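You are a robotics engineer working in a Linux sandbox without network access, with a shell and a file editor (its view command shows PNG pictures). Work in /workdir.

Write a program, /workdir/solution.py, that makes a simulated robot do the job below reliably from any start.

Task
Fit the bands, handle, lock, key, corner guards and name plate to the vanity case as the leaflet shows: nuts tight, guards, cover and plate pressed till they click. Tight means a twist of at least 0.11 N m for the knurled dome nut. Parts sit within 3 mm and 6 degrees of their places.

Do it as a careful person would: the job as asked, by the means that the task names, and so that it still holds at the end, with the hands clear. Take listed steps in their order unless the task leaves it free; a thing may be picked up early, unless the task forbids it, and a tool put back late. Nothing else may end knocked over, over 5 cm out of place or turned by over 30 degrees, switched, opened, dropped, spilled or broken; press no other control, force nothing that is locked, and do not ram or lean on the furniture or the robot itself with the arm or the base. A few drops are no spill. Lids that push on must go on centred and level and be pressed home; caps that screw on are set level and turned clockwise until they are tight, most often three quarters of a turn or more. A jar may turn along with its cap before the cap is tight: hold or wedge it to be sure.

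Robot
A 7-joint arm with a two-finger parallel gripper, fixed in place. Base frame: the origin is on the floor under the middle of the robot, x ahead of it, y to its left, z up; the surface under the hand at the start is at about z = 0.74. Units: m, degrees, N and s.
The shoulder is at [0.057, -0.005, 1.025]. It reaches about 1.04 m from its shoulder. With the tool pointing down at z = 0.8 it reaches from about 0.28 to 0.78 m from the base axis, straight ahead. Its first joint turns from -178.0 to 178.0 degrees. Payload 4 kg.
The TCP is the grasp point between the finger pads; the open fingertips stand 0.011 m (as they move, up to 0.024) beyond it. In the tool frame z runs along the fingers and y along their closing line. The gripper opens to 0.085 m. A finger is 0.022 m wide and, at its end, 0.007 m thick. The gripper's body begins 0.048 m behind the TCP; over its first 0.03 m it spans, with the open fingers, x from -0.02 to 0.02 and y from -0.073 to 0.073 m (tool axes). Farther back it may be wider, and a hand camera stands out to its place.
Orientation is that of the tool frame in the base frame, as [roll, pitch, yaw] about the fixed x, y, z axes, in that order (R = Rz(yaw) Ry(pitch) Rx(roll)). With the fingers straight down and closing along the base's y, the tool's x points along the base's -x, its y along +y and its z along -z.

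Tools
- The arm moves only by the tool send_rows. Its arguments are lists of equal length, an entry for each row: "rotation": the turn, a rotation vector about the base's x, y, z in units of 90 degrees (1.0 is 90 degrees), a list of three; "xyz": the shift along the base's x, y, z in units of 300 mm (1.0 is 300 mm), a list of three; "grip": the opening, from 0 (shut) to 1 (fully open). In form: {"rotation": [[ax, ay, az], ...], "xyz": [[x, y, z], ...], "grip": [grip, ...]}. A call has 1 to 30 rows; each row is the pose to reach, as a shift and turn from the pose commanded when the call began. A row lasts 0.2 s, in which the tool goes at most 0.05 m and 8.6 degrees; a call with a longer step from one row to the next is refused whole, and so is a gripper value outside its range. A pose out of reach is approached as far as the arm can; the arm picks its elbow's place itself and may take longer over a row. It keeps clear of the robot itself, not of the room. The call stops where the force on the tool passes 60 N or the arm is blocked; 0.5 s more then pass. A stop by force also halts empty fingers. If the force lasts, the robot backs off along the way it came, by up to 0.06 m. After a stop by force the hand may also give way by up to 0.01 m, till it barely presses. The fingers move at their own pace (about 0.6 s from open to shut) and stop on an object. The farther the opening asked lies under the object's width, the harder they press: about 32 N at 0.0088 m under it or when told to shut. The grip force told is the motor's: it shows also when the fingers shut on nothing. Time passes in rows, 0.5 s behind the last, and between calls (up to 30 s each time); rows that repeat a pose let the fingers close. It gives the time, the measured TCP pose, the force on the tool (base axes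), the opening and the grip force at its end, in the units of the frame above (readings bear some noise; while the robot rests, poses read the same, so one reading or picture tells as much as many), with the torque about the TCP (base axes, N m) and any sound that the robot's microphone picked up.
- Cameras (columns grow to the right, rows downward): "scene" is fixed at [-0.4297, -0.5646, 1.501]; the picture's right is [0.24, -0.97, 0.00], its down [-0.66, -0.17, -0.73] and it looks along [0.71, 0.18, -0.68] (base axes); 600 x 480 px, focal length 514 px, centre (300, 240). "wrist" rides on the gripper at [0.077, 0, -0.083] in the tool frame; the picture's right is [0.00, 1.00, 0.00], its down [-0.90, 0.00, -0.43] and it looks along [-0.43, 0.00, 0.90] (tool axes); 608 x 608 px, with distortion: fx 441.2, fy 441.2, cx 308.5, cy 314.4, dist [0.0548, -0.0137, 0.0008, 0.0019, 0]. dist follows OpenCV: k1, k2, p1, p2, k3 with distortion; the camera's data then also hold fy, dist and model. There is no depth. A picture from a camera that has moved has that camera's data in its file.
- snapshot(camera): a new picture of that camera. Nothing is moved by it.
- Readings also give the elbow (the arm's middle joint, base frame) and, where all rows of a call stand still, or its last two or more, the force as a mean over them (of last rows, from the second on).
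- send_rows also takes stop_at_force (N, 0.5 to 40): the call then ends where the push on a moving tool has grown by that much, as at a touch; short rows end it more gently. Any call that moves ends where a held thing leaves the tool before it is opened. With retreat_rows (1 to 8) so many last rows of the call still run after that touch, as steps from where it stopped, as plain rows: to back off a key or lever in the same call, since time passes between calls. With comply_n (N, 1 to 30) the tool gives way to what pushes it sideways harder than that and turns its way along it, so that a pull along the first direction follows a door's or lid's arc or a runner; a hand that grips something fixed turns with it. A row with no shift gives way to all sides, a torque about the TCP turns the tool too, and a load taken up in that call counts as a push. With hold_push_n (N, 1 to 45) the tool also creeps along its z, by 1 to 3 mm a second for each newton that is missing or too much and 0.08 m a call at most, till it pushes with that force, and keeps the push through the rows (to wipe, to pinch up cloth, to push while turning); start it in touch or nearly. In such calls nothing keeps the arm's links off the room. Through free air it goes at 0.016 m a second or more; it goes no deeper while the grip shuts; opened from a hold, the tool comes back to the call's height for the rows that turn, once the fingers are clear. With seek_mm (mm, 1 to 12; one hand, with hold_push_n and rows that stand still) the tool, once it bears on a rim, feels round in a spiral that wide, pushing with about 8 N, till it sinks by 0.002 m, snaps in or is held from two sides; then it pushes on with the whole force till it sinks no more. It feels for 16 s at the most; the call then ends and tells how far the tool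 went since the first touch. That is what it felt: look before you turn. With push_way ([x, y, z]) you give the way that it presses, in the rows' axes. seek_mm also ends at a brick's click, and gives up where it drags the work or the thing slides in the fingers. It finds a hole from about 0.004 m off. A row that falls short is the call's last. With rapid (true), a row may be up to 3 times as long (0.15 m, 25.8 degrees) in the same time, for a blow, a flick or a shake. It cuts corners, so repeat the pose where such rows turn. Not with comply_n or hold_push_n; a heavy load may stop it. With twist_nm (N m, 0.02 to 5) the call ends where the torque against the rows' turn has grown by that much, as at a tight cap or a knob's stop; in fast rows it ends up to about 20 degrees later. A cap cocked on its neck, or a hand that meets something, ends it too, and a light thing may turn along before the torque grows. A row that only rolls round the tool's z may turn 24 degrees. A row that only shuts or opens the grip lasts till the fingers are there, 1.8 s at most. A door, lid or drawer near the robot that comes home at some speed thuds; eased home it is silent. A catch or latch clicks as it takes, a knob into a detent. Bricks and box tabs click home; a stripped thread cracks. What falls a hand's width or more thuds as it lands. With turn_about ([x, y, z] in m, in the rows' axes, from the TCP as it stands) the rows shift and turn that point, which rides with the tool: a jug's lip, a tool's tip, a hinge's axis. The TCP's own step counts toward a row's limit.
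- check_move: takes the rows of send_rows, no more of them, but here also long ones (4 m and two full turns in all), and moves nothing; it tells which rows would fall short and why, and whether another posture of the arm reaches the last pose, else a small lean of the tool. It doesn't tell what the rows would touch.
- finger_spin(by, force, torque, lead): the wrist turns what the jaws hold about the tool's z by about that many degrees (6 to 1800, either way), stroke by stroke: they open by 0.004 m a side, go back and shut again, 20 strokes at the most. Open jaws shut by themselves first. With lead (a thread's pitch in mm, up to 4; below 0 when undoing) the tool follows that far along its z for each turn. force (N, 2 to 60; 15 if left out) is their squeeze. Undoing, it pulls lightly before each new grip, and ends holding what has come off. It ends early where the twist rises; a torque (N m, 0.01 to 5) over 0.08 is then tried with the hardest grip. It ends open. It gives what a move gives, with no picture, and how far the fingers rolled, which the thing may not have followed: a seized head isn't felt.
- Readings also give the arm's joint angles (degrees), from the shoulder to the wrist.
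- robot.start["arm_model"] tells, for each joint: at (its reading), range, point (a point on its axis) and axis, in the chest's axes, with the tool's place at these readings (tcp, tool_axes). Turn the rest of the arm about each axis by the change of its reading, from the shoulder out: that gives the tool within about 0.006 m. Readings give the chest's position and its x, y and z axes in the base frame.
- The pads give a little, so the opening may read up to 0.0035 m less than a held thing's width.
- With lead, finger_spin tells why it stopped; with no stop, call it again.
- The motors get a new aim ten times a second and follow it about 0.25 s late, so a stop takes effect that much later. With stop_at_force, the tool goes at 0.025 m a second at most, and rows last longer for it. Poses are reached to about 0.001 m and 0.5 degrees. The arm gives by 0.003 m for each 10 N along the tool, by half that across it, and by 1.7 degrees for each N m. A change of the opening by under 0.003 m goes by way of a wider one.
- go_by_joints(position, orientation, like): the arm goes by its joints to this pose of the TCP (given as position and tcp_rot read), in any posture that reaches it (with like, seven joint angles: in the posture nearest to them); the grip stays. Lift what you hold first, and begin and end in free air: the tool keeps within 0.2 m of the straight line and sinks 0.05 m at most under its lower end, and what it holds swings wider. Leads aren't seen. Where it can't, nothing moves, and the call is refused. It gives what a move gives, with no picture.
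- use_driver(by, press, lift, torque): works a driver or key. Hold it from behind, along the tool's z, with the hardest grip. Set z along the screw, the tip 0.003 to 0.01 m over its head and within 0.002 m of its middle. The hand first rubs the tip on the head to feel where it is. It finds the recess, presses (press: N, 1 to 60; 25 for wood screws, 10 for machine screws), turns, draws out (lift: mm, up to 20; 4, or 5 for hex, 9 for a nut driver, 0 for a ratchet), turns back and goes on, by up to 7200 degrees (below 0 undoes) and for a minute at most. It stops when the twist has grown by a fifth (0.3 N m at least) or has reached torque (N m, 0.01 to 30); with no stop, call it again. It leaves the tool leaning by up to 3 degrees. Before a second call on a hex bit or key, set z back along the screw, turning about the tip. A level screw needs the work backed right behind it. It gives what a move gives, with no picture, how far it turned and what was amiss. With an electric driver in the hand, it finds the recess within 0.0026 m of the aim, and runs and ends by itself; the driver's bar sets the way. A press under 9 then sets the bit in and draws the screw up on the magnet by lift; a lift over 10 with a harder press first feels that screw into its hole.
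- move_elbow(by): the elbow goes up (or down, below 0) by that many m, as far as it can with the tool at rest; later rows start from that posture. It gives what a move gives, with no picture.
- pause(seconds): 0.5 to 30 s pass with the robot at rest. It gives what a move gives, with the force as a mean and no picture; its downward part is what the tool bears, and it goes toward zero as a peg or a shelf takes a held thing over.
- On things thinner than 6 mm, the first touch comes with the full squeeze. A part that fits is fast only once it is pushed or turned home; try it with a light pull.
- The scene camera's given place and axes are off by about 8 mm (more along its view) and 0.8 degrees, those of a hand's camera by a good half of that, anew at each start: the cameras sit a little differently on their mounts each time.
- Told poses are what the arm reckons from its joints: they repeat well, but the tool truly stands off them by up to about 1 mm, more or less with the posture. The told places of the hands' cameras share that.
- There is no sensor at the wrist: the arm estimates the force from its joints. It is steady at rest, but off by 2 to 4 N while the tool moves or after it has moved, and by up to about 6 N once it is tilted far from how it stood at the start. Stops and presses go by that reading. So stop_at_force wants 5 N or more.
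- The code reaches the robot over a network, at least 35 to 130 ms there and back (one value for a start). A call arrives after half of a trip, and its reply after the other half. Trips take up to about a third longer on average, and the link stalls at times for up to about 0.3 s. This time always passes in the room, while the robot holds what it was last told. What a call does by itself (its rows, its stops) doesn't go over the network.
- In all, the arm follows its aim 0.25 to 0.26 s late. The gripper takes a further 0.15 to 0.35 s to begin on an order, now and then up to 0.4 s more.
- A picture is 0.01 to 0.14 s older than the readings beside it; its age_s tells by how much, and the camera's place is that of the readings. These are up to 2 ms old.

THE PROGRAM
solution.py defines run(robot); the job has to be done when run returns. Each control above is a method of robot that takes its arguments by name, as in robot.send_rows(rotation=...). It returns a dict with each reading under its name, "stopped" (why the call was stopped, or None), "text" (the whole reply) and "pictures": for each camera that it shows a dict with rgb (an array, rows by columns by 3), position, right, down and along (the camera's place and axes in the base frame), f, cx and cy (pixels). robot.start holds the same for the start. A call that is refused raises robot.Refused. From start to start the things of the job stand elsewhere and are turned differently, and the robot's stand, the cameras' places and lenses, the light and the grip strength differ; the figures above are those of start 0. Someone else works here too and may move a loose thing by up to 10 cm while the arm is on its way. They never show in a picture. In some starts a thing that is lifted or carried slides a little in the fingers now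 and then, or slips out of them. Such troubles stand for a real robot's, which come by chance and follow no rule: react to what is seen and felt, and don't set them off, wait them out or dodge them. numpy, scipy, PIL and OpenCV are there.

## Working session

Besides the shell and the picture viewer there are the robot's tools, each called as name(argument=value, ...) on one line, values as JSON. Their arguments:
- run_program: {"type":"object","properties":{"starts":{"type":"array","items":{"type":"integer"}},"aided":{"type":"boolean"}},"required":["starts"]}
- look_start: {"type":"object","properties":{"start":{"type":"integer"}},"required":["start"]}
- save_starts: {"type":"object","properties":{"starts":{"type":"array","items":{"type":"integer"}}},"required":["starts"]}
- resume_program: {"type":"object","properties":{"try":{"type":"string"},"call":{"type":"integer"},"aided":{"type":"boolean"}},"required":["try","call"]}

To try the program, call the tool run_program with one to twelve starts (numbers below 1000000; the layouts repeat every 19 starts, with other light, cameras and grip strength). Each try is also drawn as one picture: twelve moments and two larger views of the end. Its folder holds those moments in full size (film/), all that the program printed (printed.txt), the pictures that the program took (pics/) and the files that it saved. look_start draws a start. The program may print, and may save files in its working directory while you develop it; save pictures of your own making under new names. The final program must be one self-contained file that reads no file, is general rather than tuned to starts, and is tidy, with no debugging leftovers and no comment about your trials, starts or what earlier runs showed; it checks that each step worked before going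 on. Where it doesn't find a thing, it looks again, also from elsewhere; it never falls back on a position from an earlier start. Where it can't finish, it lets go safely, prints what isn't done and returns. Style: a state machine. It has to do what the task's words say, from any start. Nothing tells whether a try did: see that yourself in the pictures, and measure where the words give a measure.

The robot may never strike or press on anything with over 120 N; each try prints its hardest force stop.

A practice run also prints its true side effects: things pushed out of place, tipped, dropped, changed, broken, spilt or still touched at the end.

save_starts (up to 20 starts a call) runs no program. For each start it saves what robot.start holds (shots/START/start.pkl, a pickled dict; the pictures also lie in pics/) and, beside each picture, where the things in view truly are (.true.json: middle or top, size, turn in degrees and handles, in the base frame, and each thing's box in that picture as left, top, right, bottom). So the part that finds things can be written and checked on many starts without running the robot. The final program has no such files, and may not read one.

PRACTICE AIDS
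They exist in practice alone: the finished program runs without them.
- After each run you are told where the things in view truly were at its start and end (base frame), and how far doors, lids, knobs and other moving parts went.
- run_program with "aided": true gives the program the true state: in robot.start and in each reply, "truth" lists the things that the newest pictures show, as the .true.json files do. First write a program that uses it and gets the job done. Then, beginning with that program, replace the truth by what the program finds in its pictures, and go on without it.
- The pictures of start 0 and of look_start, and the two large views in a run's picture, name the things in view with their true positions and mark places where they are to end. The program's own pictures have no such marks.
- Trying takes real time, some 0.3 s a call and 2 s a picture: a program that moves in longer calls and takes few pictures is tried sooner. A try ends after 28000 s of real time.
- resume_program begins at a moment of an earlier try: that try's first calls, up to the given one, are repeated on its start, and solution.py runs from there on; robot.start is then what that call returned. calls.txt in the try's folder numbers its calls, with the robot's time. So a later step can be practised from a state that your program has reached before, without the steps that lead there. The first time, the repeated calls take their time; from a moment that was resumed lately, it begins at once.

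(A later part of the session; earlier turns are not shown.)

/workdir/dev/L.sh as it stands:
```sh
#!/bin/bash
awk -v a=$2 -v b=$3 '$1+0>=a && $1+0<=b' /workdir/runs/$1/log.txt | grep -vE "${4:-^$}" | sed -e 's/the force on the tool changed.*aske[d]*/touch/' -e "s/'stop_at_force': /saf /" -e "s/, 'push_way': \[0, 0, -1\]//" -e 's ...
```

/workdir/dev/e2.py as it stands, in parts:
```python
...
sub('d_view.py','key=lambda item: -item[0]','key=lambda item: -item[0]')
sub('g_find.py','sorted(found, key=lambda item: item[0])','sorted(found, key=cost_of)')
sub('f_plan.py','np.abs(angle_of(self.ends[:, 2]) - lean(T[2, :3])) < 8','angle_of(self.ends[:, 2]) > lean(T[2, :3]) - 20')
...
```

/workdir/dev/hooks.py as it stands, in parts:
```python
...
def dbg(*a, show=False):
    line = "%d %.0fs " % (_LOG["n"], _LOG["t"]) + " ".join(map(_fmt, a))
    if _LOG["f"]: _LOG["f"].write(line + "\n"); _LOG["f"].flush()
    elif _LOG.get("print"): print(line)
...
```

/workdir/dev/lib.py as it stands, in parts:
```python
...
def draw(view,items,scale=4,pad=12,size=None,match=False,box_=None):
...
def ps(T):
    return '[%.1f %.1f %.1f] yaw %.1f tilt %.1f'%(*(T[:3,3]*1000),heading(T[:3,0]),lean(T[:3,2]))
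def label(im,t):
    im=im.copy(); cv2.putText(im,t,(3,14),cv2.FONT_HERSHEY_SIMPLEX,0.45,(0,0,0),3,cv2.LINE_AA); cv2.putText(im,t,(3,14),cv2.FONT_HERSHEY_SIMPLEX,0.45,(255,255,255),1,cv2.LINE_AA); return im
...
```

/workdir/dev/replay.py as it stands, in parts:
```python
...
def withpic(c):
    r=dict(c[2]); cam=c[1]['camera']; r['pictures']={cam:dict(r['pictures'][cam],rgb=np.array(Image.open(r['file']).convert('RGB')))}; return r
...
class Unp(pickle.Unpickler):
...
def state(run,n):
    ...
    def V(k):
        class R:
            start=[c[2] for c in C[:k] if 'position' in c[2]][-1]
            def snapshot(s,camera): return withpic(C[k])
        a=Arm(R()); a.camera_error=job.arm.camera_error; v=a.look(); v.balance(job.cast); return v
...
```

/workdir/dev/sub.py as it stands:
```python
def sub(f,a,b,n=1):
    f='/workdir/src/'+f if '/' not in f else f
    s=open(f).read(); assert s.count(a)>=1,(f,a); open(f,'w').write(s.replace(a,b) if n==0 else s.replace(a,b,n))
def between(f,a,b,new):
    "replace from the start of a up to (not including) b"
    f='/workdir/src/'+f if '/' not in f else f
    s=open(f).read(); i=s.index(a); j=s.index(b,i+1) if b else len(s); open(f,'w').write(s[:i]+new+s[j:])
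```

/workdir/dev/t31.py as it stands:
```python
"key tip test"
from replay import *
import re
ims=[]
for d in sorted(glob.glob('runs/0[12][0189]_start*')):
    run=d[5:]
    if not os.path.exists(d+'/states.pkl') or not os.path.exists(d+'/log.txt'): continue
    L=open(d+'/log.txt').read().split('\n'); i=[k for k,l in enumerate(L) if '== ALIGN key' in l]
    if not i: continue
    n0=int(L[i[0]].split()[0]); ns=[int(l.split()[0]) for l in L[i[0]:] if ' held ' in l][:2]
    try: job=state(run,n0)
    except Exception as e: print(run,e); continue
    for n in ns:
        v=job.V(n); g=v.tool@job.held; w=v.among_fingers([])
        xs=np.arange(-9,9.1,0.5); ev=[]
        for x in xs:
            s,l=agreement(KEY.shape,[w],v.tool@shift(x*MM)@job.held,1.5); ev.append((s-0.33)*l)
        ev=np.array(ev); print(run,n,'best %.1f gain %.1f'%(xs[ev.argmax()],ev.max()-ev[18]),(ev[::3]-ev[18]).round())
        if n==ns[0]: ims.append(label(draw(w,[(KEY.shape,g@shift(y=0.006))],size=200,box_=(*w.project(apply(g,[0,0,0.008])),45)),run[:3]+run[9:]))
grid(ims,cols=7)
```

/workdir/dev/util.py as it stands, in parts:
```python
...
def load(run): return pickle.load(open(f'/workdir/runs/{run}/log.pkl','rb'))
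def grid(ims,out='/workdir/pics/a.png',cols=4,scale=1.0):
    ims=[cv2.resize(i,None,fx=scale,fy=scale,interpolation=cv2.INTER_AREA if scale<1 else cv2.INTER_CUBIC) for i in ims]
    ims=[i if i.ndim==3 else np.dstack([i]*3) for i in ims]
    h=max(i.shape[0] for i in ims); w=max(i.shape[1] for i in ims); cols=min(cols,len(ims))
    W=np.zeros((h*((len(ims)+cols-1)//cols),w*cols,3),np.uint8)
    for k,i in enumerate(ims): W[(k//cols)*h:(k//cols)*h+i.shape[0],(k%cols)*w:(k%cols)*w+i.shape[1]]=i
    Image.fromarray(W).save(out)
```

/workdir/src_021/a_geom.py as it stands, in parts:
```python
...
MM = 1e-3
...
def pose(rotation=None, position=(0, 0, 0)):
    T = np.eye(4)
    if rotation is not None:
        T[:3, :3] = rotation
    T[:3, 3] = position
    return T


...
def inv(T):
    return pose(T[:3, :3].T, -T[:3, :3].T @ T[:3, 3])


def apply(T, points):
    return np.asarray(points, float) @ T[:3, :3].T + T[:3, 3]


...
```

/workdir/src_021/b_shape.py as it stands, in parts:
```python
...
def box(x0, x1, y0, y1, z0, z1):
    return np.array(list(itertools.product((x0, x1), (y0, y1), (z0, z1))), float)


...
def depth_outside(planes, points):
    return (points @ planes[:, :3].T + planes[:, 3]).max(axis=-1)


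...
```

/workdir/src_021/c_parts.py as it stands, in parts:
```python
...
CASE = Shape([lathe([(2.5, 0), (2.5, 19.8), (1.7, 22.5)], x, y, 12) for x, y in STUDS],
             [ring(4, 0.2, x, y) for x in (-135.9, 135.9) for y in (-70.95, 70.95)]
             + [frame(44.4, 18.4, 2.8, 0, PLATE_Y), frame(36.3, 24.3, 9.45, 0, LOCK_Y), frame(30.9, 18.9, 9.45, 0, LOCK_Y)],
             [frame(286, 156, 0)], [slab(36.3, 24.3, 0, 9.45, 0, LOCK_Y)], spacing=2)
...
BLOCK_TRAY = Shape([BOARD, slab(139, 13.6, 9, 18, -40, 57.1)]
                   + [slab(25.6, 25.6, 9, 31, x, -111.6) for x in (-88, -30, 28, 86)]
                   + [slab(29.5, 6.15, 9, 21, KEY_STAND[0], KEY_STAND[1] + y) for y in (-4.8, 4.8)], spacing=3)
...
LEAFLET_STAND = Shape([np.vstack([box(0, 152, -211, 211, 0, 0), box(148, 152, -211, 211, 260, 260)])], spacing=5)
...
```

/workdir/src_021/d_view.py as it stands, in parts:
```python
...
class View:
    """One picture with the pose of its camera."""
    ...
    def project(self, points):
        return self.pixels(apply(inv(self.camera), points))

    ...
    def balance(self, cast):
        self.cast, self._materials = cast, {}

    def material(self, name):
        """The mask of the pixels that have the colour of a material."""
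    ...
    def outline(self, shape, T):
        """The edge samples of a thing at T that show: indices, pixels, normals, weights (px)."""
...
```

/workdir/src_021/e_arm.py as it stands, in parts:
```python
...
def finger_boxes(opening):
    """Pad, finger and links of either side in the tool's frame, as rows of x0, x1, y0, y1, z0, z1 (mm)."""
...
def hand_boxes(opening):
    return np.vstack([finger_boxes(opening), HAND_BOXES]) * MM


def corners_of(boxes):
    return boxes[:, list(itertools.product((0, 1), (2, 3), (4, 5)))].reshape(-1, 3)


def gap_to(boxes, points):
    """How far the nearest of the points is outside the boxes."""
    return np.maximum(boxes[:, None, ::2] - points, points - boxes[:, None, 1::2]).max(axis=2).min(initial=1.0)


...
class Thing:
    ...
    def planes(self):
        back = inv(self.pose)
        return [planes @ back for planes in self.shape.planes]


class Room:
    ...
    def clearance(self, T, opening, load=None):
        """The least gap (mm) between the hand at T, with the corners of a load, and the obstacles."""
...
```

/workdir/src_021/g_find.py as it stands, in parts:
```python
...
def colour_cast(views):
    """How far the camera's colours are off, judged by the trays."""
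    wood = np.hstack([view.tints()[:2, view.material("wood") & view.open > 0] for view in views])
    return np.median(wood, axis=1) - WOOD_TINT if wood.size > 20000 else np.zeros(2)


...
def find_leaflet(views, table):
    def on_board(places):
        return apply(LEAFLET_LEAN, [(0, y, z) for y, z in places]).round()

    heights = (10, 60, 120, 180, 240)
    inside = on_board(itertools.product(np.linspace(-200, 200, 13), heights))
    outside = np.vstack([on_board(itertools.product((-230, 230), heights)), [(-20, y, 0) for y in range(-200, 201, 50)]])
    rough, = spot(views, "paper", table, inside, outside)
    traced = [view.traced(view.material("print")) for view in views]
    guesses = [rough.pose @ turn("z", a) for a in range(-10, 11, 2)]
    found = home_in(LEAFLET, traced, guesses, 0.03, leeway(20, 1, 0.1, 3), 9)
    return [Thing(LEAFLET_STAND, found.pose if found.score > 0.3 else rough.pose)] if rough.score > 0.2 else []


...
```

View /workdir/pics/a.png

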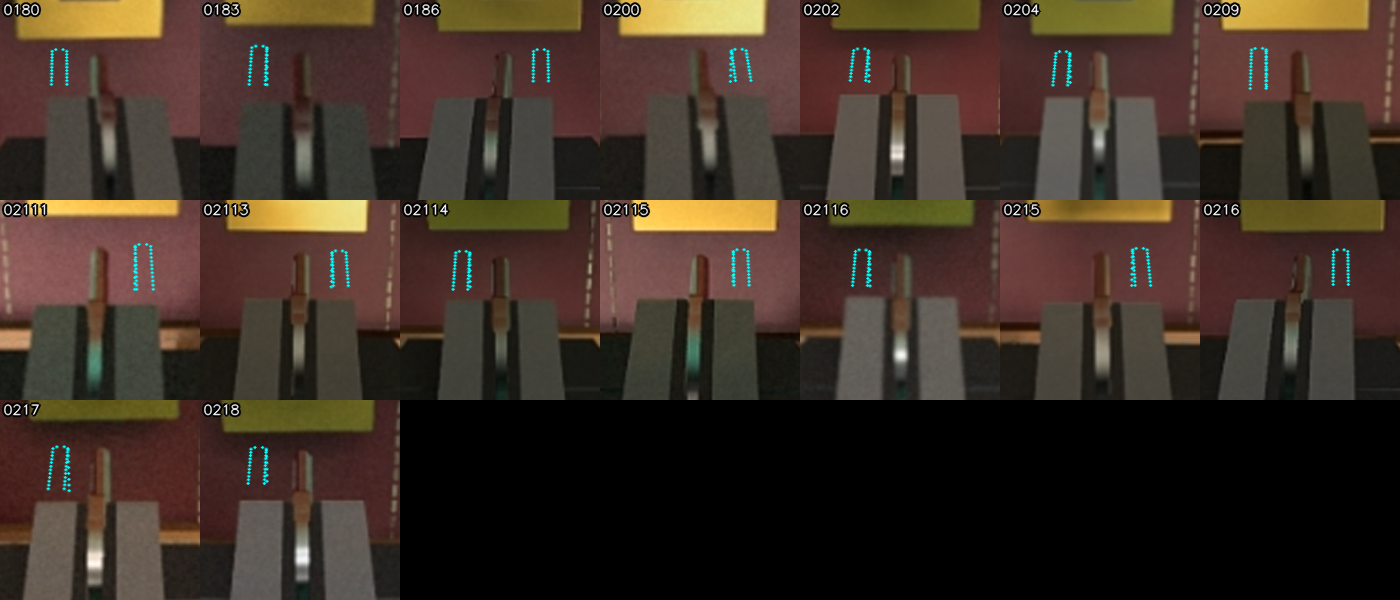

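```bash
cd /workdir && sed -i 's/(s-0.5)\*l/(s-0.33)*l/' dev/t31.py && ./py dev/t31.py | cut -c1-130
```

```text
018_start0 140 best -0.5 gain 2.6 [-39. -36. -33. -23. -16.  -7.   0.  -6. -14. -18. -23. -27. -40.]
018_start0 142 best -0.5 gain 1.3 [-50. -46. -39. -33. -26. -17.   0.  -5.  -6. -12. -13. -42. -55.]
018_start3 206 best -1.0 gain 8.7 [-31. -31. -23.  -6.  -4.   5.   0.  -7.  -9.  -4. -13. -27. -30.]
018_start3 208 best -0.5 gain 3.6 [-49. -50. -38. -18. -15.  -4.   0.  -8.  -7.  -1.  -7. -16. -23.]
018_start6 168 best -0.5 gain 3.4 [-33. -32. -26. -22. -12. -10.   0.  -7. -11. -25. -38. -54. -51.]
018_start6 170 best -0.5 gain 2.9 [-45. -45. -35. -30. -19. -15.   0.  -6.  -9. -18. -33. -48. -58.]
020_start0 875 best 0.0 gain 0.0 [-54. -51. -45. -38. -30. -23.   0.  -8. -13. -22. -28. -34. -37.]
020_start0 877 best 0.0 gain 0.0 [-58. -56. -51. -44. -34. -28.   0.  -4.  -7.  -6.  -1. -27. -41.]
020_start2 756 best -0.5 gain 1.7 [-29. -17. -22. -15. -16. -14.   0. -16. -18. -29. -35. -48. -49.]
020_start2 758 best 0.0 gain 0.0 [-50. -33. -36. -34. -29. -21.   0. -19. -25. -34. -38. -52. -65.]
020_start4 895 best 0.0 gain 0.0 [ -7.  -9. -14. -12. -17. -15.   0. -16. -18. -27. -25. -40. -37.]
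020_start4 897 best 0.5 gain 1.6 [-11. -12. -17. -13. -16. -14.   0.  -9.  -6. -11.  -9. -21. -19.]
020_start9 917 best 0.0 gain 0.0 [-44. -44. -42. -39. -21. -11.   0. -19. -25. -45. -53. -67. -57.]
020_start9 919 best -0.5 gain 0.3 [-43. -41. -39. -38. -20. -11.   0. -15. -22. -29. -32. -41. -56.]
021_start11 700 best -0.5 gain 0.6 [-40. -37. -33. -34. -26. -18.   0.  -8. -15.  -8. -26. -34. -48.]
021_start11 702 best -0.5 gain 1.4 [-51. -46. -42. -38. -30. -24.   0.  -8. -13. -24. -31. -32. -56.]
021_start13 849 best 0.0 gain 0.0 [-13. -14. -16. -11.  -9.  -7.   0. -15. -13. -22. -22. -32. -29.]
021_start13 851 best 0.0 gain 0.0 [-23. -20. -17. -22. -16. -14.   0. -15.  -9. -21. -20. -21. -25.]
021_start14 856 best -1.0 gain 6.7 [  1.  -3.  -3.  -4.  -4.   2.   0.  -8. -13. -17. -22. -33. -40.]
021_start14 858 best -0.5 gain 3.5 [ -6.  -8.  -7.  -9. -10.  -4.   0.  -9.  -6. -17. -14. -24. -23.]
021_start15 747 best 0.5 gain 4.1 [-33. -32. -26. -21. -13.  -1.   0.  -3.  -6. -20. -27. -48. -48.]
021_start15 749 best 0.5 gain 2.9 [-39. -38. -31. -31. -19.  -4.   0.  -1.  -5. -14. -20. -35. -41.]
021_start16 699 best -9.0 gain 16.0 [ 16.   5.   6.  -1.  -1.  -0.   0. -12. -18. -13. -22. -29. -38.]
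021_start16 701 best -0.5 gain 4.8 [  0. -10.  -7. -12. -12. -10.   0. -12. -12. -20. -19. -24. -32.]
021_start5 768 best -5.0 gain 4.7 [  2.  -0.  -1.   2.  -2.   1.   0. -15. -23. -25. -34. -51. -61.]
021_start5 770 best 0.0 gain 0.0 [-13. -14. -16. -16. -15. -10.   0. -18. -31. -36. -43. -52. -68.]
021_start6 858 best -0.5 gain 1.5 [-41. -37. -39. -22. -18. -11.   0.  -4.  -6. -24. -42. -59. -53.]
021_start6 860 best 0.0 gain 0.0 [-55. -56. -55. -39. -31. -18.   0.  -8. -14. -32. -43. -51. -67.]
021_start7 783 best 0.0 gain 0.0 [-46. -45. -40. -35. -33. -20.   0. -16. -23. -20. -34. -37. -49.]
021_start7 785 best 0.5 gain 3.0 [-65. -61. -53. -49. -38. -25.   0. -14. -20. -34. -48. -46. -66.]
021_start8 762 best -9.0 gain 13.6 [ 14.  13.  -6.   1.  -6.   0.   0. -13.  -3.  -9. -14. -16. -19.]
021_start8 764 best -8.0 gain 4.3 [ -2.   4.  -8.  -8. -10.  -9.   0. -10.  -3. -13. -14. -17. -28.]
```

```bash
cd /workdir && dev/L.sh 021_start13 630 672 'snapshot|mem' 170 | head -60; dev/L.sh 021_start12 36 47 'snapshot|mem' 170; dev/L.sh 021_start14 93 101 'snapshot|mem' 190
```

```text
630 1315s    . rows 2  w22.8 F [-0.8  0.9 -0.3] z953.5 q -52,41,-4,63,3,75,111 
631 1318s    . go_by_joints 0  w22.8 F [0.7 0.4 1.1] z909.8 q -58,56,1,44,5,54,85 
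632 1319s    . rows 3  w22.8 F [-1.1  0.9  1.5] z827.3 q -58,61,1,50,6,44,84 
633 1320s    . rows 1  w85.3 F [-0.9  0.9  1.8] z827.0 q -58,61,1,50,6,44,84 
635 1323s    . rows 9  w85.3 F [0.3 0.6 2.2] z803.6 q -79,67,-14,48,-20,49,72 
636 1323s match nut Fit(0.84 298 [470.61 -709.98 741.30 | 1.4 -0.6 -3.1])
636 1323s refine Fit(0.77 298 [470.57 -709.96 741.30 | 1.5 -0.4 -4.2]) Fit(0.78 298 [470.54 -710.16 741.25 | 0.0 -0.0 -4.0])
636 1323s == PLAN nut
636 1323s grasp nut 18.000 [-0.8 1.3 27.4 y-60.0 t156.0] 30.000 0.720 inf None [150.0 -520.0 748.7 y40.0 t0.0]
636 1323s == PICK nut
637 1326s    . rows 1  w30.3 F [0.4 0.7 1.6] z803.8 q -79,67,-14,47,-20,50,71 
638 1328s    . rows 4  w30.3 F [ 0.6 -0.7  2.3] z909.9 q -78,60,-13,41,-19,61,65 
639 1332s    . go_by_joints 0  w30.3 F [-1.5  0.   1.5] z910.2 q -59,60,0,36,1,58,-5 
640 1335s    . rows 4  w30.3 F [-2.2  0.7  1.2] z801.5 q -59,66,0,44,1,45,-5 
641 1335s refine Fit(0.80 448 [470.45 -710.02 741.05 | 2.4 0.2 -3.0]) Fit(0.79 449 [470.46 -710.28 741.03 | 0.0 -0.0 -2.8])
641 1335s before grasp Fit(0.79 449 [470.46 -710.28 741.03 | 0.0 -0.0 -2.8]) (0.887 151.546)
642 1336s    . rows 1  w30.3 F [0.2 0.6 2.2] z784.7 q -59,68,0,42,1,45,-4 
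643 1338s    . rows 5 {saf 8} w30.3 F [-0.4  0.7  1.9] z774.4 q -59,70,0,40,1,45,-3 in row 5: touch
643 1338s SETBACK PICK nut the fingers have met something
643 1338s == RECOVER nut
644 1339s    . pause 0 {'seconds': 0.5} w30.3 F [-1.   1.2  2.3] z774.9 q -59,70,0,40,1,45,-3 
645 1340s    . rows 1  w34.3 F [-1.   1.3  2.1] z774.9 q -59,70,0,40,1,45,-3 
646 1342s    . rows 4  w34.3 F [0.9 0.3 0.2] z810.8 q -59,64,0,46,1,45,-4 
646 1342s == CHOOSE nut
646 1342s == INSPECT nut
647 1343s    . rows 2  w34.3 F [-0.8  1.4  1.7] z822.5 q -60,64,-1,41,1,57,0 
648 1344s    . rows 1  w84.7 F [-1.   1.   1.7] z822.5 q -60,64,-1,41,1,57,0 
650 1346s    . rows 5  w85.3 F [-1.9  2.4  2.4] z811.9 q -40,74,18,30,17,68,-16 
651 1346s match nut Fit(0.91 288 [470.41 -709.98 741.10 | 3.2 -1.0 -2.3])
651 1346s refine Fit(0.88 288 [470.43 -709.96 741.09 | 3.3 -1.1 -2.1]) Fit(0.87 287 [470.21 -710.39 740.88 | 0.0 0.0 -2.3])
651 1346s == PLAN nut
651 1346s grasp nut 18.000 [-0.0 3.8 27.1 y-90.0 t150.0] 30.000 1.126 inf None [150.0 -520.0 748.8 y-60.0 t0.0]
651 1346s == PICK nut
652 1350s    . rows 1  w29.6 F [-0.8  1.   0.8] z810.8 q -39,74,18,31,17,67,-17 
653 1352s    . rows 7  w29.6 F [-0.3  2.6  1.3] z798.2 q -46,67,17,45,5,44,-46 
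654 1352s refine Fit(0.87 439 [470.53 -709.96 741.37 | 2.5 -0.7 -2.2]) Fit(0.86 439 [470.42 -710.27 741.27 | 0.0 0.0 -2.6])
654 1352s before grasp Fit(0.86 439 [470.42 -710.27 741.27 | 0.0 0.0 -2.6]) (0.907 150.492)
655 1353s    . rows 1  w29.6 F [-1.3  1.3  2.3] z784.0 q -47,69,17,43,5,45,-45 
656 1355s    . rows 5 {saf 8} w29.6 F [-0.6  0.   0.9] z770.0 q -47,72,17,40,5,45,-45 in row 5: touch
656 1355s SETBACK PICK nut the fingers have met something
656 1355s == RECOVER nut
657 1356s    . pause 0 {'seconds': 0.5} w29.6 F [-1.1 -0.1  0.6] z770.1 q -47,72,17,40,5,45,-45 
658 1357s    . rows 1  w33.7 F [-1.  -0.2  0.7] z770.1 q -47,72,17,40,5,45,-45 
659 1358s    . rows 4  w33.7 F [-1.  -0.1  0.6] z804.6 q -45,66,17,46,5,45,-45 
659 1358s == CHOOSE nut
659 1358s == INSPECT nut
660 1360s    . rows 4  w33.7 F [-1.1 -0.1  1.2] z819.6 q -55,59,6,56,-7,41,-45 
661 1362s    . rows 1  w85.3 F [-1.1  0.6  0.8] z819.2 q -55,59,6,56,-7,41,-45 
663 1365s    . rows 9  w85.3 F [1.4 0.4 1.3] z819.1 q -48,67,9,37,11,61,-11 
664 1365s match nut Fit(0.82 290 [470.22 -710.42 740.21 | -0.2 0.4 -0.7])
664 1365s refine Fit(0.75 290 [470.21 -710.40 740.20 | -0.0 0.5 -0.5]) Fit(0.74 290 [470.26 -710.40 740.20 | -0.0 0.0 -0.5])
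664 1365s == PLAN nut
664 1365s grasp nut 18.000 [-3.3 1.9 27.1 y-30.0 t150.0] 30.000 1.126 inf None [150.0 -520.0 748.8 y-120.0 t0.0]
664 1365s == PICK nut
665 1368s    . rows 1  w30.3 F [0.2 0.4 1. ] z819.3 q -48,67,9,38,11,61,-11 
666 1370s    . rows 6  w30.3 F [ 0.3 -0.1  0.9] z798.0 q -74,68,-22,46,2,42,38 
667 1370s refine Fit(0.68 441 [470.15 -710.29 740.26 | 0.6 2.0 -0.1]) Fit(0.67 440 [470.36 -710.39 740.24 | -0.0 0.0 -0.1])
667 1370s before grasp Fit(0.67 440 [470.36 -710.39 740.24 | -0.0 0.0 -0.1]) (0.733 149.936)
668 1371s    . rows 1  w30.3 F [-0.4  1.   0. ] z782.6 q -74,70,-22,44,2,42,39 
669 1373s    . rows 5 {saf 8} w30.3 F [-0.5  1.6  2.5] z767.0 q -73,73,-22,41,2,43,39 
37 95s    . rows 8  w85.3 F [-1.1 -2.1 -1.1] z823.9 q -121,39,13,112,-62,51,75 
38 95s match corner guard Fit(0.85 903 [-45.4 -489.9 761.5 y110.9 t42.8])
38 95s refine Fit(0.79 904 [-45.4 -489.9 761.5 y110.9 t42.7]) Fit(0.80 904 [-45.7 -490.4 761.6 y112.5 t42.2])
38 95s == PLAN corner guard
38 95s grasp corner guard 19.000 [-12.3 -12.9 30.2 y-150.0 t156.0] 31.000 2.153 2.153 [-150.0 -85.0 -1.0 y180.0 t0.0] [532.2 -249.5 823.3 y45.1 t0.1]
38 95s == PICK corner guard
39 98s    . rows 1  w30.8 F [-1.5 -1.6  0.6] z824.2 q -121,39,13,112,-63,51,76 
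40 99s    . rows 3  w30.8 F [-0.5 -2.1 -1.6] z909.4 q -118,29,17,109,-53,59,63 
41 104s    . go_by_joints 0  w30.8 F [ 0.9 -0.4 -0.4] z909.1 q -83,33,2,90,21,57,46 
42 105s    . rows 4  w30.8 F [ 1.1  0.5 -1.4] z804.2 q -82,42,3,96,25,43,39 
43 105s refine Fit(0.80 1355 [-45.3 -490.5 761.3 y111.9 t43.4]) Fit(0.78 1361 [-45.4 -490.4 761.0 y112.5 t42.2])
43 105s before grasp Fit(0.78 1361 [-45.4 -490.4 761.0 y112.5 t42.2]) (0.842 459.419)
44 106s    . rows 1  w30.8 F [ 1.2 -0.3 -0.9] z788.7 q -83,44,4,96,25,41,39 
45 108s    . rows 5 {saf 8} w30.8 F [ 0.  -1.5  0.5] z777.2 q -83,45,4,97,26,40,39 in row 5: touch
45 108s SETBACK PICK corner guard the fingers have met something
45 108s == RECOVER corner guard
46 109s    . pause 0 {'seconds': 0.5} w30.8 F [ 0.3 -0.9  0.8] z777.2 q -83,45,4,97,26,39,39 
47 110s    . rows 1  w34.8 F [ 1.3 -1.  -0.1] z777.2 q -83,45,4,97,26,39,39 
93 203s refine Fit(0.77 1340 [-31.3 -490.1 761.1 y166.9 t41.5]) Fit(0.77 1340 [-31.2 -490.0 761.2 y166.6 t42.2])
93 203s before grasp Fit(0.77 1340 [-31.2 -490.0 761.2 y166.6 t42.2]) (0.778 502.316)
94 204s    . rows 1  w31.5 F [-2.3  1.2  0.9] z782.3 q -70,45,2,126,103,37,11 
95 205s    . rows 5 {saf 8} w31.5 F [-1.1  1.5  0.8] z768.9 q -72,47,3,125,107,37,9 
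95 205s at grasp [-0.07 -0.39 0.11 | 0.2 -0.1 0.1]
96 206s    . rows 1  w18.8 F [-1.3  1.2  0.8] z769.0 q -72,47,3,125,107,37,9 
97 208s    . rows 7 {saf 8} w8.7 F [-1.5  0.   0.6] z798.7 q -71,42,4,125,101,35,16 
97 208s SETBACK PICK corner guard the corner guard is not in the fingers
97 208s == RECOVER corner guard
98 210s    . pause 0 {'seconds': 0.5} w8.7 F [-1.8  0.   0.9] z798.9 q -71,42,4,125,101,35,16 
98 210s == CHOOSE corner guard
98 210s == SEARCH corner guard
99 210s    . rows 4  w8.7 F [-2.1  1.   2.2] z800.7 q -71,42,4,125,101,35,16 in row 1: the held thing left the tool; the commanded pose is 
99 210s SETBACK SEARCH corner guard the part has slipped out of the fingers
99 210s == RECOVER corner guard
100 212s    . pause 0 {'seconds': 0.5} w8.7 F [-2.   0.4  1.8] z799.0 q -71,42,4,125,101,35,16 
100 212s == CHOOSE corner guard
100 212s == INSPECT corner guard
101 213s    . rows 4  w8.7 F [-2.4 -0.3  0.3] z909.7 q -71,25,4,122,74,37,51 
```

```bash
cd /workdir && cat > dev/t32.py <<'E'
"picture before grasp with finger footprint and room points: run:n ..."
from replay import *
ims=[]
for a in sys.argv[1:]:
    run,n=a.split(':'); n=int(n); run=run.replace('/','_start'); job=state(run,n); v=job.V(n); g=job.grasp; take=job.part.pose@g.tool
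    room=job.table.room(job.part); im=v.rgb.copy()
    for p in v.project(room.points[np.linalg.norm(room.points-take[:3,3],axis=1)<0.12]): cv2.circle(im,tuple(np.int32(p)),1,(255,0,255),-1)
    for b in finger_boxes(g.opening)[[0,4]]:
        c=apply(take,box(*b[:4],b[5],b[5])*MM); cv2.polylines(im,[cv2.convexHull(np.int32(v.project(c)))],True,(0,255,255),1)
    print(a,room.clearance(take,g.opening),job.table.level)
    ims.append(label(im[150:550,100:500],a))
grid(ims,cols=3)
E
./py dev/t32.py 021/13:641 021/13:654 021/12:43
```

```text
021/13:641 3.018544363067921 0.7397372796150748
021/13:654 2.4594182705657275 0.7397372796150748
021/12:43 0.636369867763862 0.7393867259407901
```

View /workdir/pics/a.png

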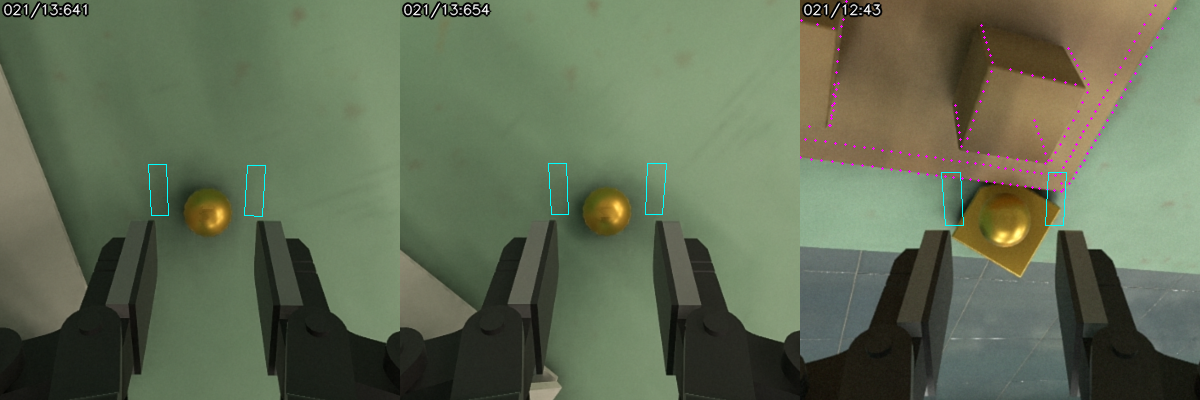

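```bash
cd /workdir && cat > /tmp/a.py <<'E'
from replay import *
for n in (641,654,667):
    job=state('021_start13',n); g=job.grasp; take=job.part.pose@g.tool; L=job.table.fixtures[1]
    pts=apply(inv(take)@L.pose,L.shape.point); B=hand_boxes(g.opening)
    print(n,ps(L.pose),[round(gap_to(b[None],pts)*1000) for b in B],[round(depth_outside(L.planes[0],apply(take,corners_of(b[None]))).min()*1000) for b in B],len(L.planes[0]), apply(inv(L.pose),take[:3,3]))
v=View(withpic(job.C[1])['pictures']['scene'])
ims=[draw(v,[(LEAFLET_STAND,L.pose)],size=400,pad=30)]
for k in job.shots:
    w=job.V(k)
    if k<40 or 600<k<670:
        n=len(w.outline(LEAFLET_STAND,L.pose)[0])
        if n>90 and len(ims)<4: ims.append(label(draw(w,[(LEAFLET_STAND,L.pose)],size=400,box_=(304,304,304)),str(k)))
grid(ims,cols=4)
E
./py /tmp/a.py
```

```text
641 [-340.0 -490.0 739.7] yaw -8.0 tilt 0.0 [424, 417, 407, 397, 438, 441, 435, 433, 380, 389, 383, 445, 404] [654, 648, 630, 616, 684, 689, 672, 669, 582, 588, 530, 664, 596] 6 [ 0.832 -0.104  0.029]
654 [-340.0 -490.0 739.7] yaw -8.0 tilt 0.0 [625, 618, 611, 597, 661, 667, 661, 661, 570, 601, 596, 626, 596] [657, 651, 642, 627, 694, 700, 691, 691, 598, 625, 609, 659, 621] 6 [ 0.833 -0.102  0.028]
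667 [-340.0 -490.0 739.7] yaw -8.0 tilt 0.0 [416, 416, 397, 394, 416, 416, 397, 394, 376, 349, 341, 446, 391] [654, 651, 625, 615, 668, 670, 644, 640, 582, 557, 450, 656, 571] 6 [ 0.83  -0.104  0.028]
```

View /workdir/pics/a.png

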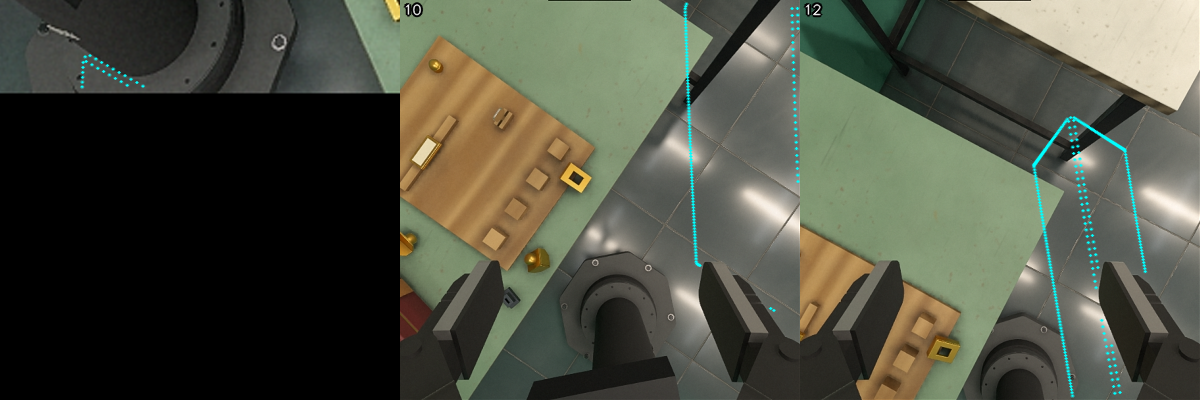

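```bash
cd /workdir && cat > dev/t33.py <<'E'
"leaflet detection over all runs"
from replay import *
ims=[]
runs=[d[5:] for d in sorted(glob.glob('runs/02[01]_start*'))] if len(sys.argv)<2 else sys.argv[1:]
for run in runs:
    S=pickle.load(open(f'runs/{run}/states.pkl','rb')); n=[s[0] for s in S if s[1]=='CHOOSE'][0]; job=state(run,n)
    views=[job.V(k) for k in job.shots if k<=n]; L=find_leaflet(views,job.table.level)
    old=[f for f in job.table.fixtures if f.shape is LEAFLET_STAND]
    print(run,[ps(l.pose) for l in L],'old',[ps(l.pose) for l in old],'tray',[ps(inv(t.pose)@L[0].pose) for t in job.table.trays if t.shape is BLOCK_TRAY and L])
    v=View(withpic(job.C[1])['pictures']['scene']); ims.append(label(draw(v,[(LEAFLET_STAND,l.pose) for l in L] or [(CASE,job.table.case.pose)],size=260,box_=(300,240,300)),run))
grid(ims,cols=5)
E
cat > /tmp/p.py <<'E'
from sub import *
sub('g_find.py','''    return [Thing(LEAFLET_STAND, found.pose if''','''    dbg("leaflet", rough, found)  #DBG
    return [Thing(LEAFLET_STAND, found.pose if''')
E
./py /tmp/p.py; ./py dev/t33.py
```

```text
0 0s leaflet Fit(0.63 0 [-560.0 -560.0 740.2 y-28.0 t0.0]) Fit(0.00 1026 [-550.30 -593.72 740.20 | 0.0 0.0 -18.0])
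020_start0 ['[-560.0 -560.0 740.2] yaw -28.0 tilt 0.0'] old ['[-560.0 -560.0 740.2] yaw -28.0 tilt 0.0'] tray ['[425.2 -499.6 0.8] yaw 106.9 tilt 0.1']
0 0s leaflet Fit(0.59 0 [520.0 -600.0 740.1 y-44.0 t0.0]) Fit(0.52 1854 [506.5 -598.7 742.9 y-42.9 t0.2])
020_start1 ['[506.5 -598.7 742.9] yaw -42.9 tilt 0.2'] old ['[506.5 -598.7 742.9] yaw -42.9 tilt 0.2'] tray ['[-250.5 283.8 1.8] yaw 92.3 tilt 0.3']
0 0s leaflet Fit(0.66 0 [740.0 -690.0 740.6 y140.0 t0.0]) Fit(0.01 1281 [744.0 -718.9 740.6 y150.0 t0.0])
020_start10 ['[740.0 -690.0 740.6] yaw 140.0 tilt 0.0'] old ['[740.0 -690.0 740.6] yaw 140.0 tilt 0.0'] tray ['[-304.6 586.6 -1.6] yaw -88.5 tilt 0.2']
0 0s leaflet Fit(0.64 0 [-470.00 -690.00 740.14 | 0.0 0.0 -16.0]) Fit(0.00 870 [-454.15 -720.65 740.14 | -0.0 0.0 -6.0])
020_start13 ['[-470.0 -690.0 740.1] yaw -16.0 tilt 0.0'] old ['[-470.0 -690.0 740.1] yaw -16.0 tilt 0.0'] tray ['[557.8 -336.4 0.4] yaw 120.3 tilt 0.1']
0 0s leaflet Fit(0.64 0 [-380.00 -710.00 739.65 | 0.0 0.0 -12.0]) Fit(0.02 1018 [-355.11 -735.56 739.54 | 0.0 -0.0 -12.7])
020_start2 ['[-380.0 -710.0 739.6] yaw -12.0 tilt 0.0'] old ['[-380.0 -710.0 739.6] yaw -12.0 tilt 0.0'] tray ['[556.1 -248.4 -0.6] yaw 121.0 tilt 0.1']
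0 0s leaflet Fit(0.66 0 [1020.0 -10.0 740.0 y180.0 t0.0]) Fit(0.06 1463 [1052.4 -18.0 740.0 y178.3 t0.0])
020_start3 ['[1020.0 -10.0 740.0] yaw 180.0 tilt 0.0'] old ['[1020.0 0.0 740.0] yaw 180.0 tilt 0.0'] tray ['[-253.8 573.3 -0.5] yaw -90.0 tilt 0.1']
0 0s leaflet Fit(0.62 0 [-540.0 -650.0 739.9 y-24.0 t0.0]) Fit(0.00 944 [-527.5 -681.1 739.9 y-34.0 t0.0])
020_start4 ['[-540.0 -650.0 739.9] yaw -24.0 tilt 0.0'] old ['[-540.0 -650.0 739.9] yaw -24.0 tilt 0.0'] tray ['[444.4 -435.4 1.8] yaw 108.2 tilt 0.2']
0 0s leaflet Fit(0.58 0 [730.00 270.00 740.33 | 0.0 0.0 0.0]) Fit(0.84 2182 [724.68 273.49 747.49 | -0.0 0.8 1.9])
020_start9 ['[724.7 273.5 747.5] yaw 1.9 tilt 0.8'] old ['[1030.0 240.0 740.3] yaw -176.0 tilt 0.0'] tray ['[-416.1 259.9 9.1] yaw 95.4 tilt 1.0']
0 0s leaflet Fit(0.66 0 [-500.0 -610.0 740.7 y-24.0 t0.0]) Fit(0.00 948 [-486.9 -641.7 740.7 y-34.0 t0.0])
021_start10 ['[-500.0 -610.0 740.7] yaw -24.0 tilt 0.0'] old ['[-500.0 -610.0 740.7] yaw -24.0 tilt 0.0'] tray ['[457.1 -395.0 2.1] yaw 107.5 tilt 0.2']
0 0s leaflet Fit(0.67 0 [-500.0 -570.0 739.3 y-24.0 t0.0]) Fit(0.00 1021 [-487.2 -602.1 739.3 y-34.0 t0.0])
021_start11 ['[-500.0 -570.0 739.3] yaw -24.0 tilt 0.0'] old ['[-500.0 -570.0 739.3] yaw -24.0 tilt 0.0'] tray ['[441.7 -396.1 0.9] yaw 111.1 tilt 0.2']
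0 0s leaflet Fit(0.66 0 [-450.00 -680.00 739.39 | 0.0 0.0 -16.0]) Fit(0.00 1002 [-433.45 -710.99 739.39 | 0.0 0.0 -6.0])
021_start12 ['[-450.0 -680.0 739.4] yaw -16.0 tilt 0.0'] old ['[-450.0 -680.0 739.4] yaw -16.0 tilt 0.0'] tray ['[532.7 -336.1 0.3] yaw 118.9 tilt 0.1']
0 0s leaflet Fit(0.64 0 [-470.00 -700.00 739.74 | 0.0 0.0 -16.0]) Fit(0.00 887 [-454.30 -730.81 739.74 | -0.0 -0.0 -6.0])
021_start13 ['[-470.0 -700.0 739.7] yaw -16.0 tilt 0.0'] old ['[-340.0 -490.0 739.7] yaw -8.0 tilt 0.0'] tray ['[564.6 -329.3 -0.7] yaw 120.3 tilt 0.1']
0 0s leaflet Fit(0.63 0 [840.0 -570.0 739.8 y136.0 t0.0]) Fit(0.01 2012 [820.3 -556.3 739.7 y136.8 t0.0])
021_start14 ['[840.0 -570.0 739.8] yaw 136.0 tilt 0.0'] old ['[840.0 -570.0 739.8] yaw 136.0 tilt 0.0'] tray ['[-404.4 499.3 -2.5] yaw -89.1 tilt 0.3']
0 0s leaflet Fit(0.61 0 [-420.00 -700.00 739.97 | 0.0 0.0 -12.0]) Fit(0.01 1165 [-391.14 -701.42 739.96 | 0.0 0.0 -5.9])
021_start15 ['[-420.0 -700.0 740.0] yaw -12.0 tilt 0.0'] old ['[-420.0 -700.0 740.0] yaw -12.0 tilt 0.0'] tray ['[535.7 -287.6 2.4] yaw 122.3 tilt 0.2']
0 0s leaflet Fit(0.63 0 [690.0 -720.0 739.5 y136.0 t0.0]) Fit(0.32 1528 [723.4 -737.6 739.5 y135.2 t0.0])
021_start16 ['[723.4 -737.6 739.5] yaw 135.2 tilt 0.0'] old ['[727.1 -733.9 739.4] yaw 135.2 tilt 0.0'] tray ['[-257.1 585.1 -0.0] yaw -89.8 tilt 0.1']
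0 0s leaflet Fit(0.71 0 [650.0 -770.0 741.4 y132.0 t0.0]) Fit(0.21 624 [681.5 -782.0 741.4 y131.6 t0.0])
021_start18 ['[650.0 -770.0 741.4] yaw 132.0 tilt 0.0'] old ['[650.0 -770.0 741.4] yaw 132.0 tilt 0.0'] tray ['[-179.1 556.4 -1.7] yaw -93.0 tilt 0.2']
0 0s leaflet Fit(0.71 0 [-530.0 -590.0 740.3 y-24.0 t0.0]) Fit(0.00 1015 [-517.9 -622.9 740.3 y-34.0 t0.0])
021_start5 ['[-530.0 -590.0 740.3] yaw -24.0 tilt 0.0'] old ['[-530.0 -590.0 740.3] yaw -24.0 tilt 0.0'] tray ['[526.5 -455.4 -1.0] yaw 111.0 tilt 0.2']
0 0s leaflet Fit(0.68 0 [690.0 -710.0 739.6 y136.0 t0.0]) Fit(0.02 1597 [721.1 -703.1 739.6 y143.7 t0.0])
021_start6 ['[690.0 -710.0 739.6] yaw 136.0 tilt 0.0'] old ['[700.0 -700.0 739.6] yaw 136.0 tilt 0.0'] tray ['[-250.2 494.3 -0.2] yaw -89.2 tilt 0.1']
0 0s leaflet Fit(0.55 0 [-370.00 -470.00 739.70 | 0.0 0.0 -12.0]) Fit(0.01 2154 [-356.94 -501.89 739.70 | 0.0 -0.0 -19.4])
021_start7 ['[-370.0 -470.0 739.7] yaw -12.0 tilt 0.0'] old ['[-520.0 -660.0 739.7] yaw -24.0 tilt 0.0'] tray ['[277.4 -478.5 -0.5] yaw 122.9 tilt 0.1']
0 0s leaflet Fit(0.61 0 [670.0 -770.0 740.4 y128.0 t0.0]) Fit(0.00 1173 [705.5 -769.6 740.4 y118.0 t0.0])
021_start8 ['[670.0 -770.0 740.4] yaw 128.0 tilt 0.0'] old ['[670.0 -770.0 740.4] yaw 128.0 tilt 0.0'] tray ['[-294.0 572.5 -1.7] yaw -97.0 tilt 0.1']
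```

View /workdir/pics/a.png

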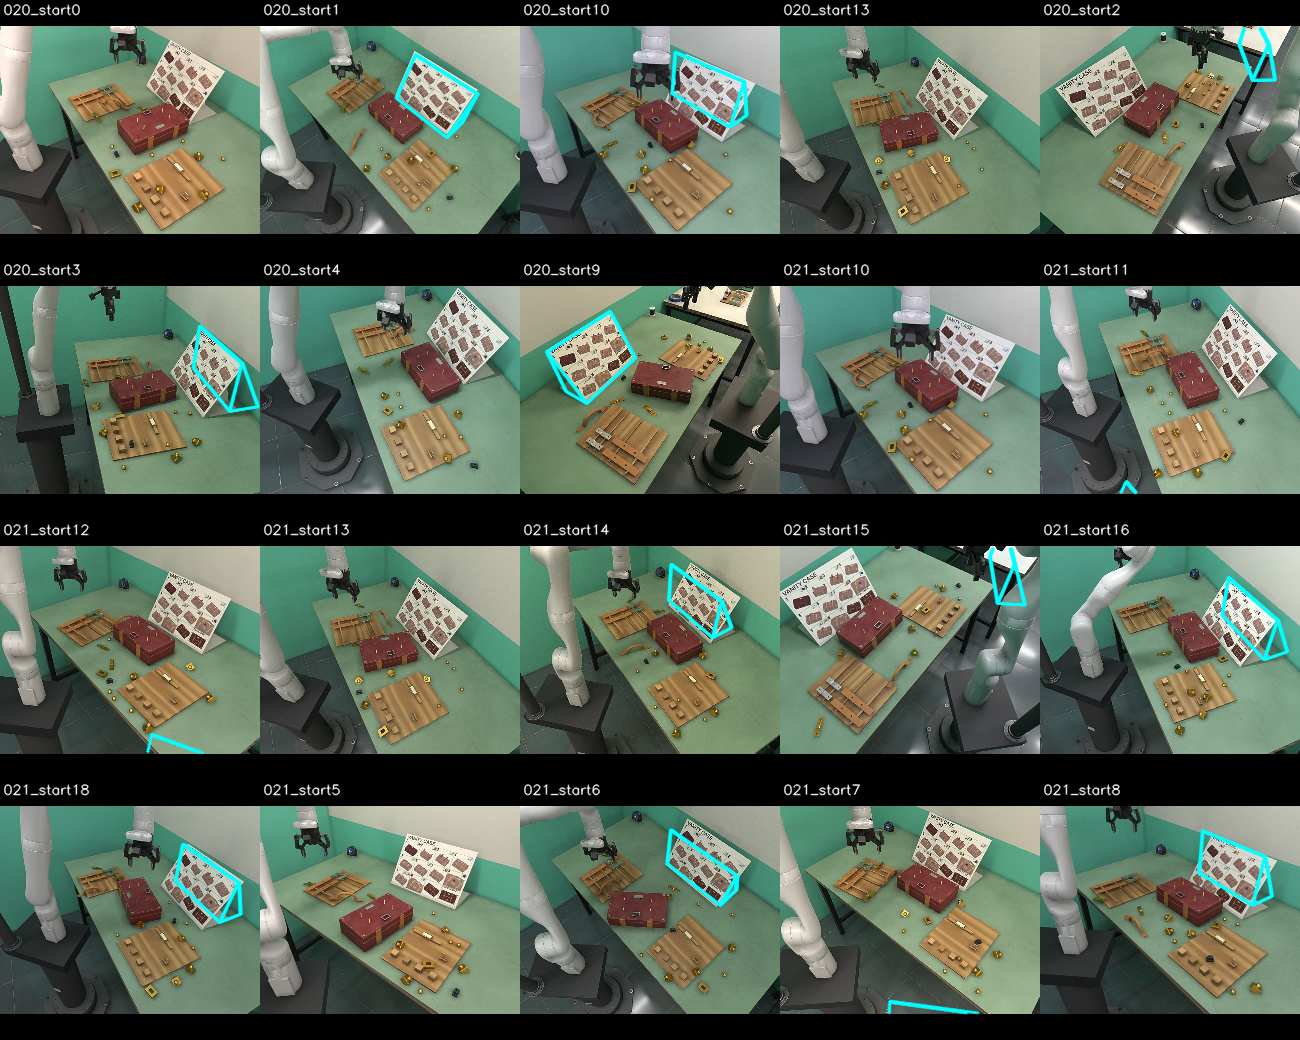

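```bash
cd /workdir
cat > /tmp/a.py <<'E'
from replay import *
ims=[]
for run in ('021_start13','021_start8','020_start9'):
    S=pickle.load(open(f'runs/{run}/states.pkl','rb')); n=[s[0] for s in S if s[1]=='CHOOSE'][0]; job=state(run,n)
    v=View(withpic(job.C[1])['pictures']['scene']); v.balance(colour_cast([v])); print(v.cast,job.cast)
    vs=[v]+[job.V(k) for k in job.shots if k<=n][6:8]
    for v in vs:
        ims.append(cv2.resize(v.rgb,(250,250),interpolation=cv2.INTER_AREA)); ims.append(cv2.resize(np.dstack([v.material('paper')*255,v.material('print')*120,v.material('paper')*255]).astype(np.uint8),(250,250),interpolation=cv2.INTER_AREA))
grid(ims,cols=6)
E
./py /tmp/a.py; python3 -c "
import json;d=json.load(open('/workdir/shots/3/pics/000_scene.true.json'));print(str(d)[:900])"
```

```text
[-0.005  0.006] [0.015 0.003]
[-0.007 -0.011] [-0.042 -0.081]
[0.022 0.017] [-0.001  0.017]
{'time_s': 0.0, 'things': [{'name': 'red vanity case', 'centre': [0.524, 0.002, 0.794], 'size': [0.3, 0.17, 0.108], 'yaw': 10.0, 'tilt': 0, 'foot_top_z': [0.74, 0.847], 'box': [251, 192, 408, 292]}, {'name': 'tan leather band', 'centre': [0.387, 0.405, 0.76], 'size': [0.028, 0.17, 0.004], 'yaw': -91.0, 'tilt': 0, 'foot_top_z': [0.758, 0.762], 'box': [204, 165, 269, 177]}, {'name': 'tan leather band', 'centre': [0.386, 0.345, 0.76], 'size': [0.028, 0.17, 0.004], 'yaw': -91.0, 'tilt': 0, 'foot_top_z': [0.758, 0.762], 'box': [207, 175, 273, 188]}, {'name': 'tan leather handle', 'centre': [0.645, 0.259, 0.764], 'size': [0.18, 0.018, 0.051], 'yaw': 77.0, 'tilt': 0, 'foot_top_z': [0.738, 0.789], 'box': [339, 172, 349, 198]}, {'name': 'brass handle bridge', 'centre': [0.458, 0.199, 0.76], 'size': [0.02, 0.078, 0.012], 'yaw': -101.0, 'tilt': 8, 'foot_top_z': [0.749, 0.771], 'box': [263, 203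, 295
```

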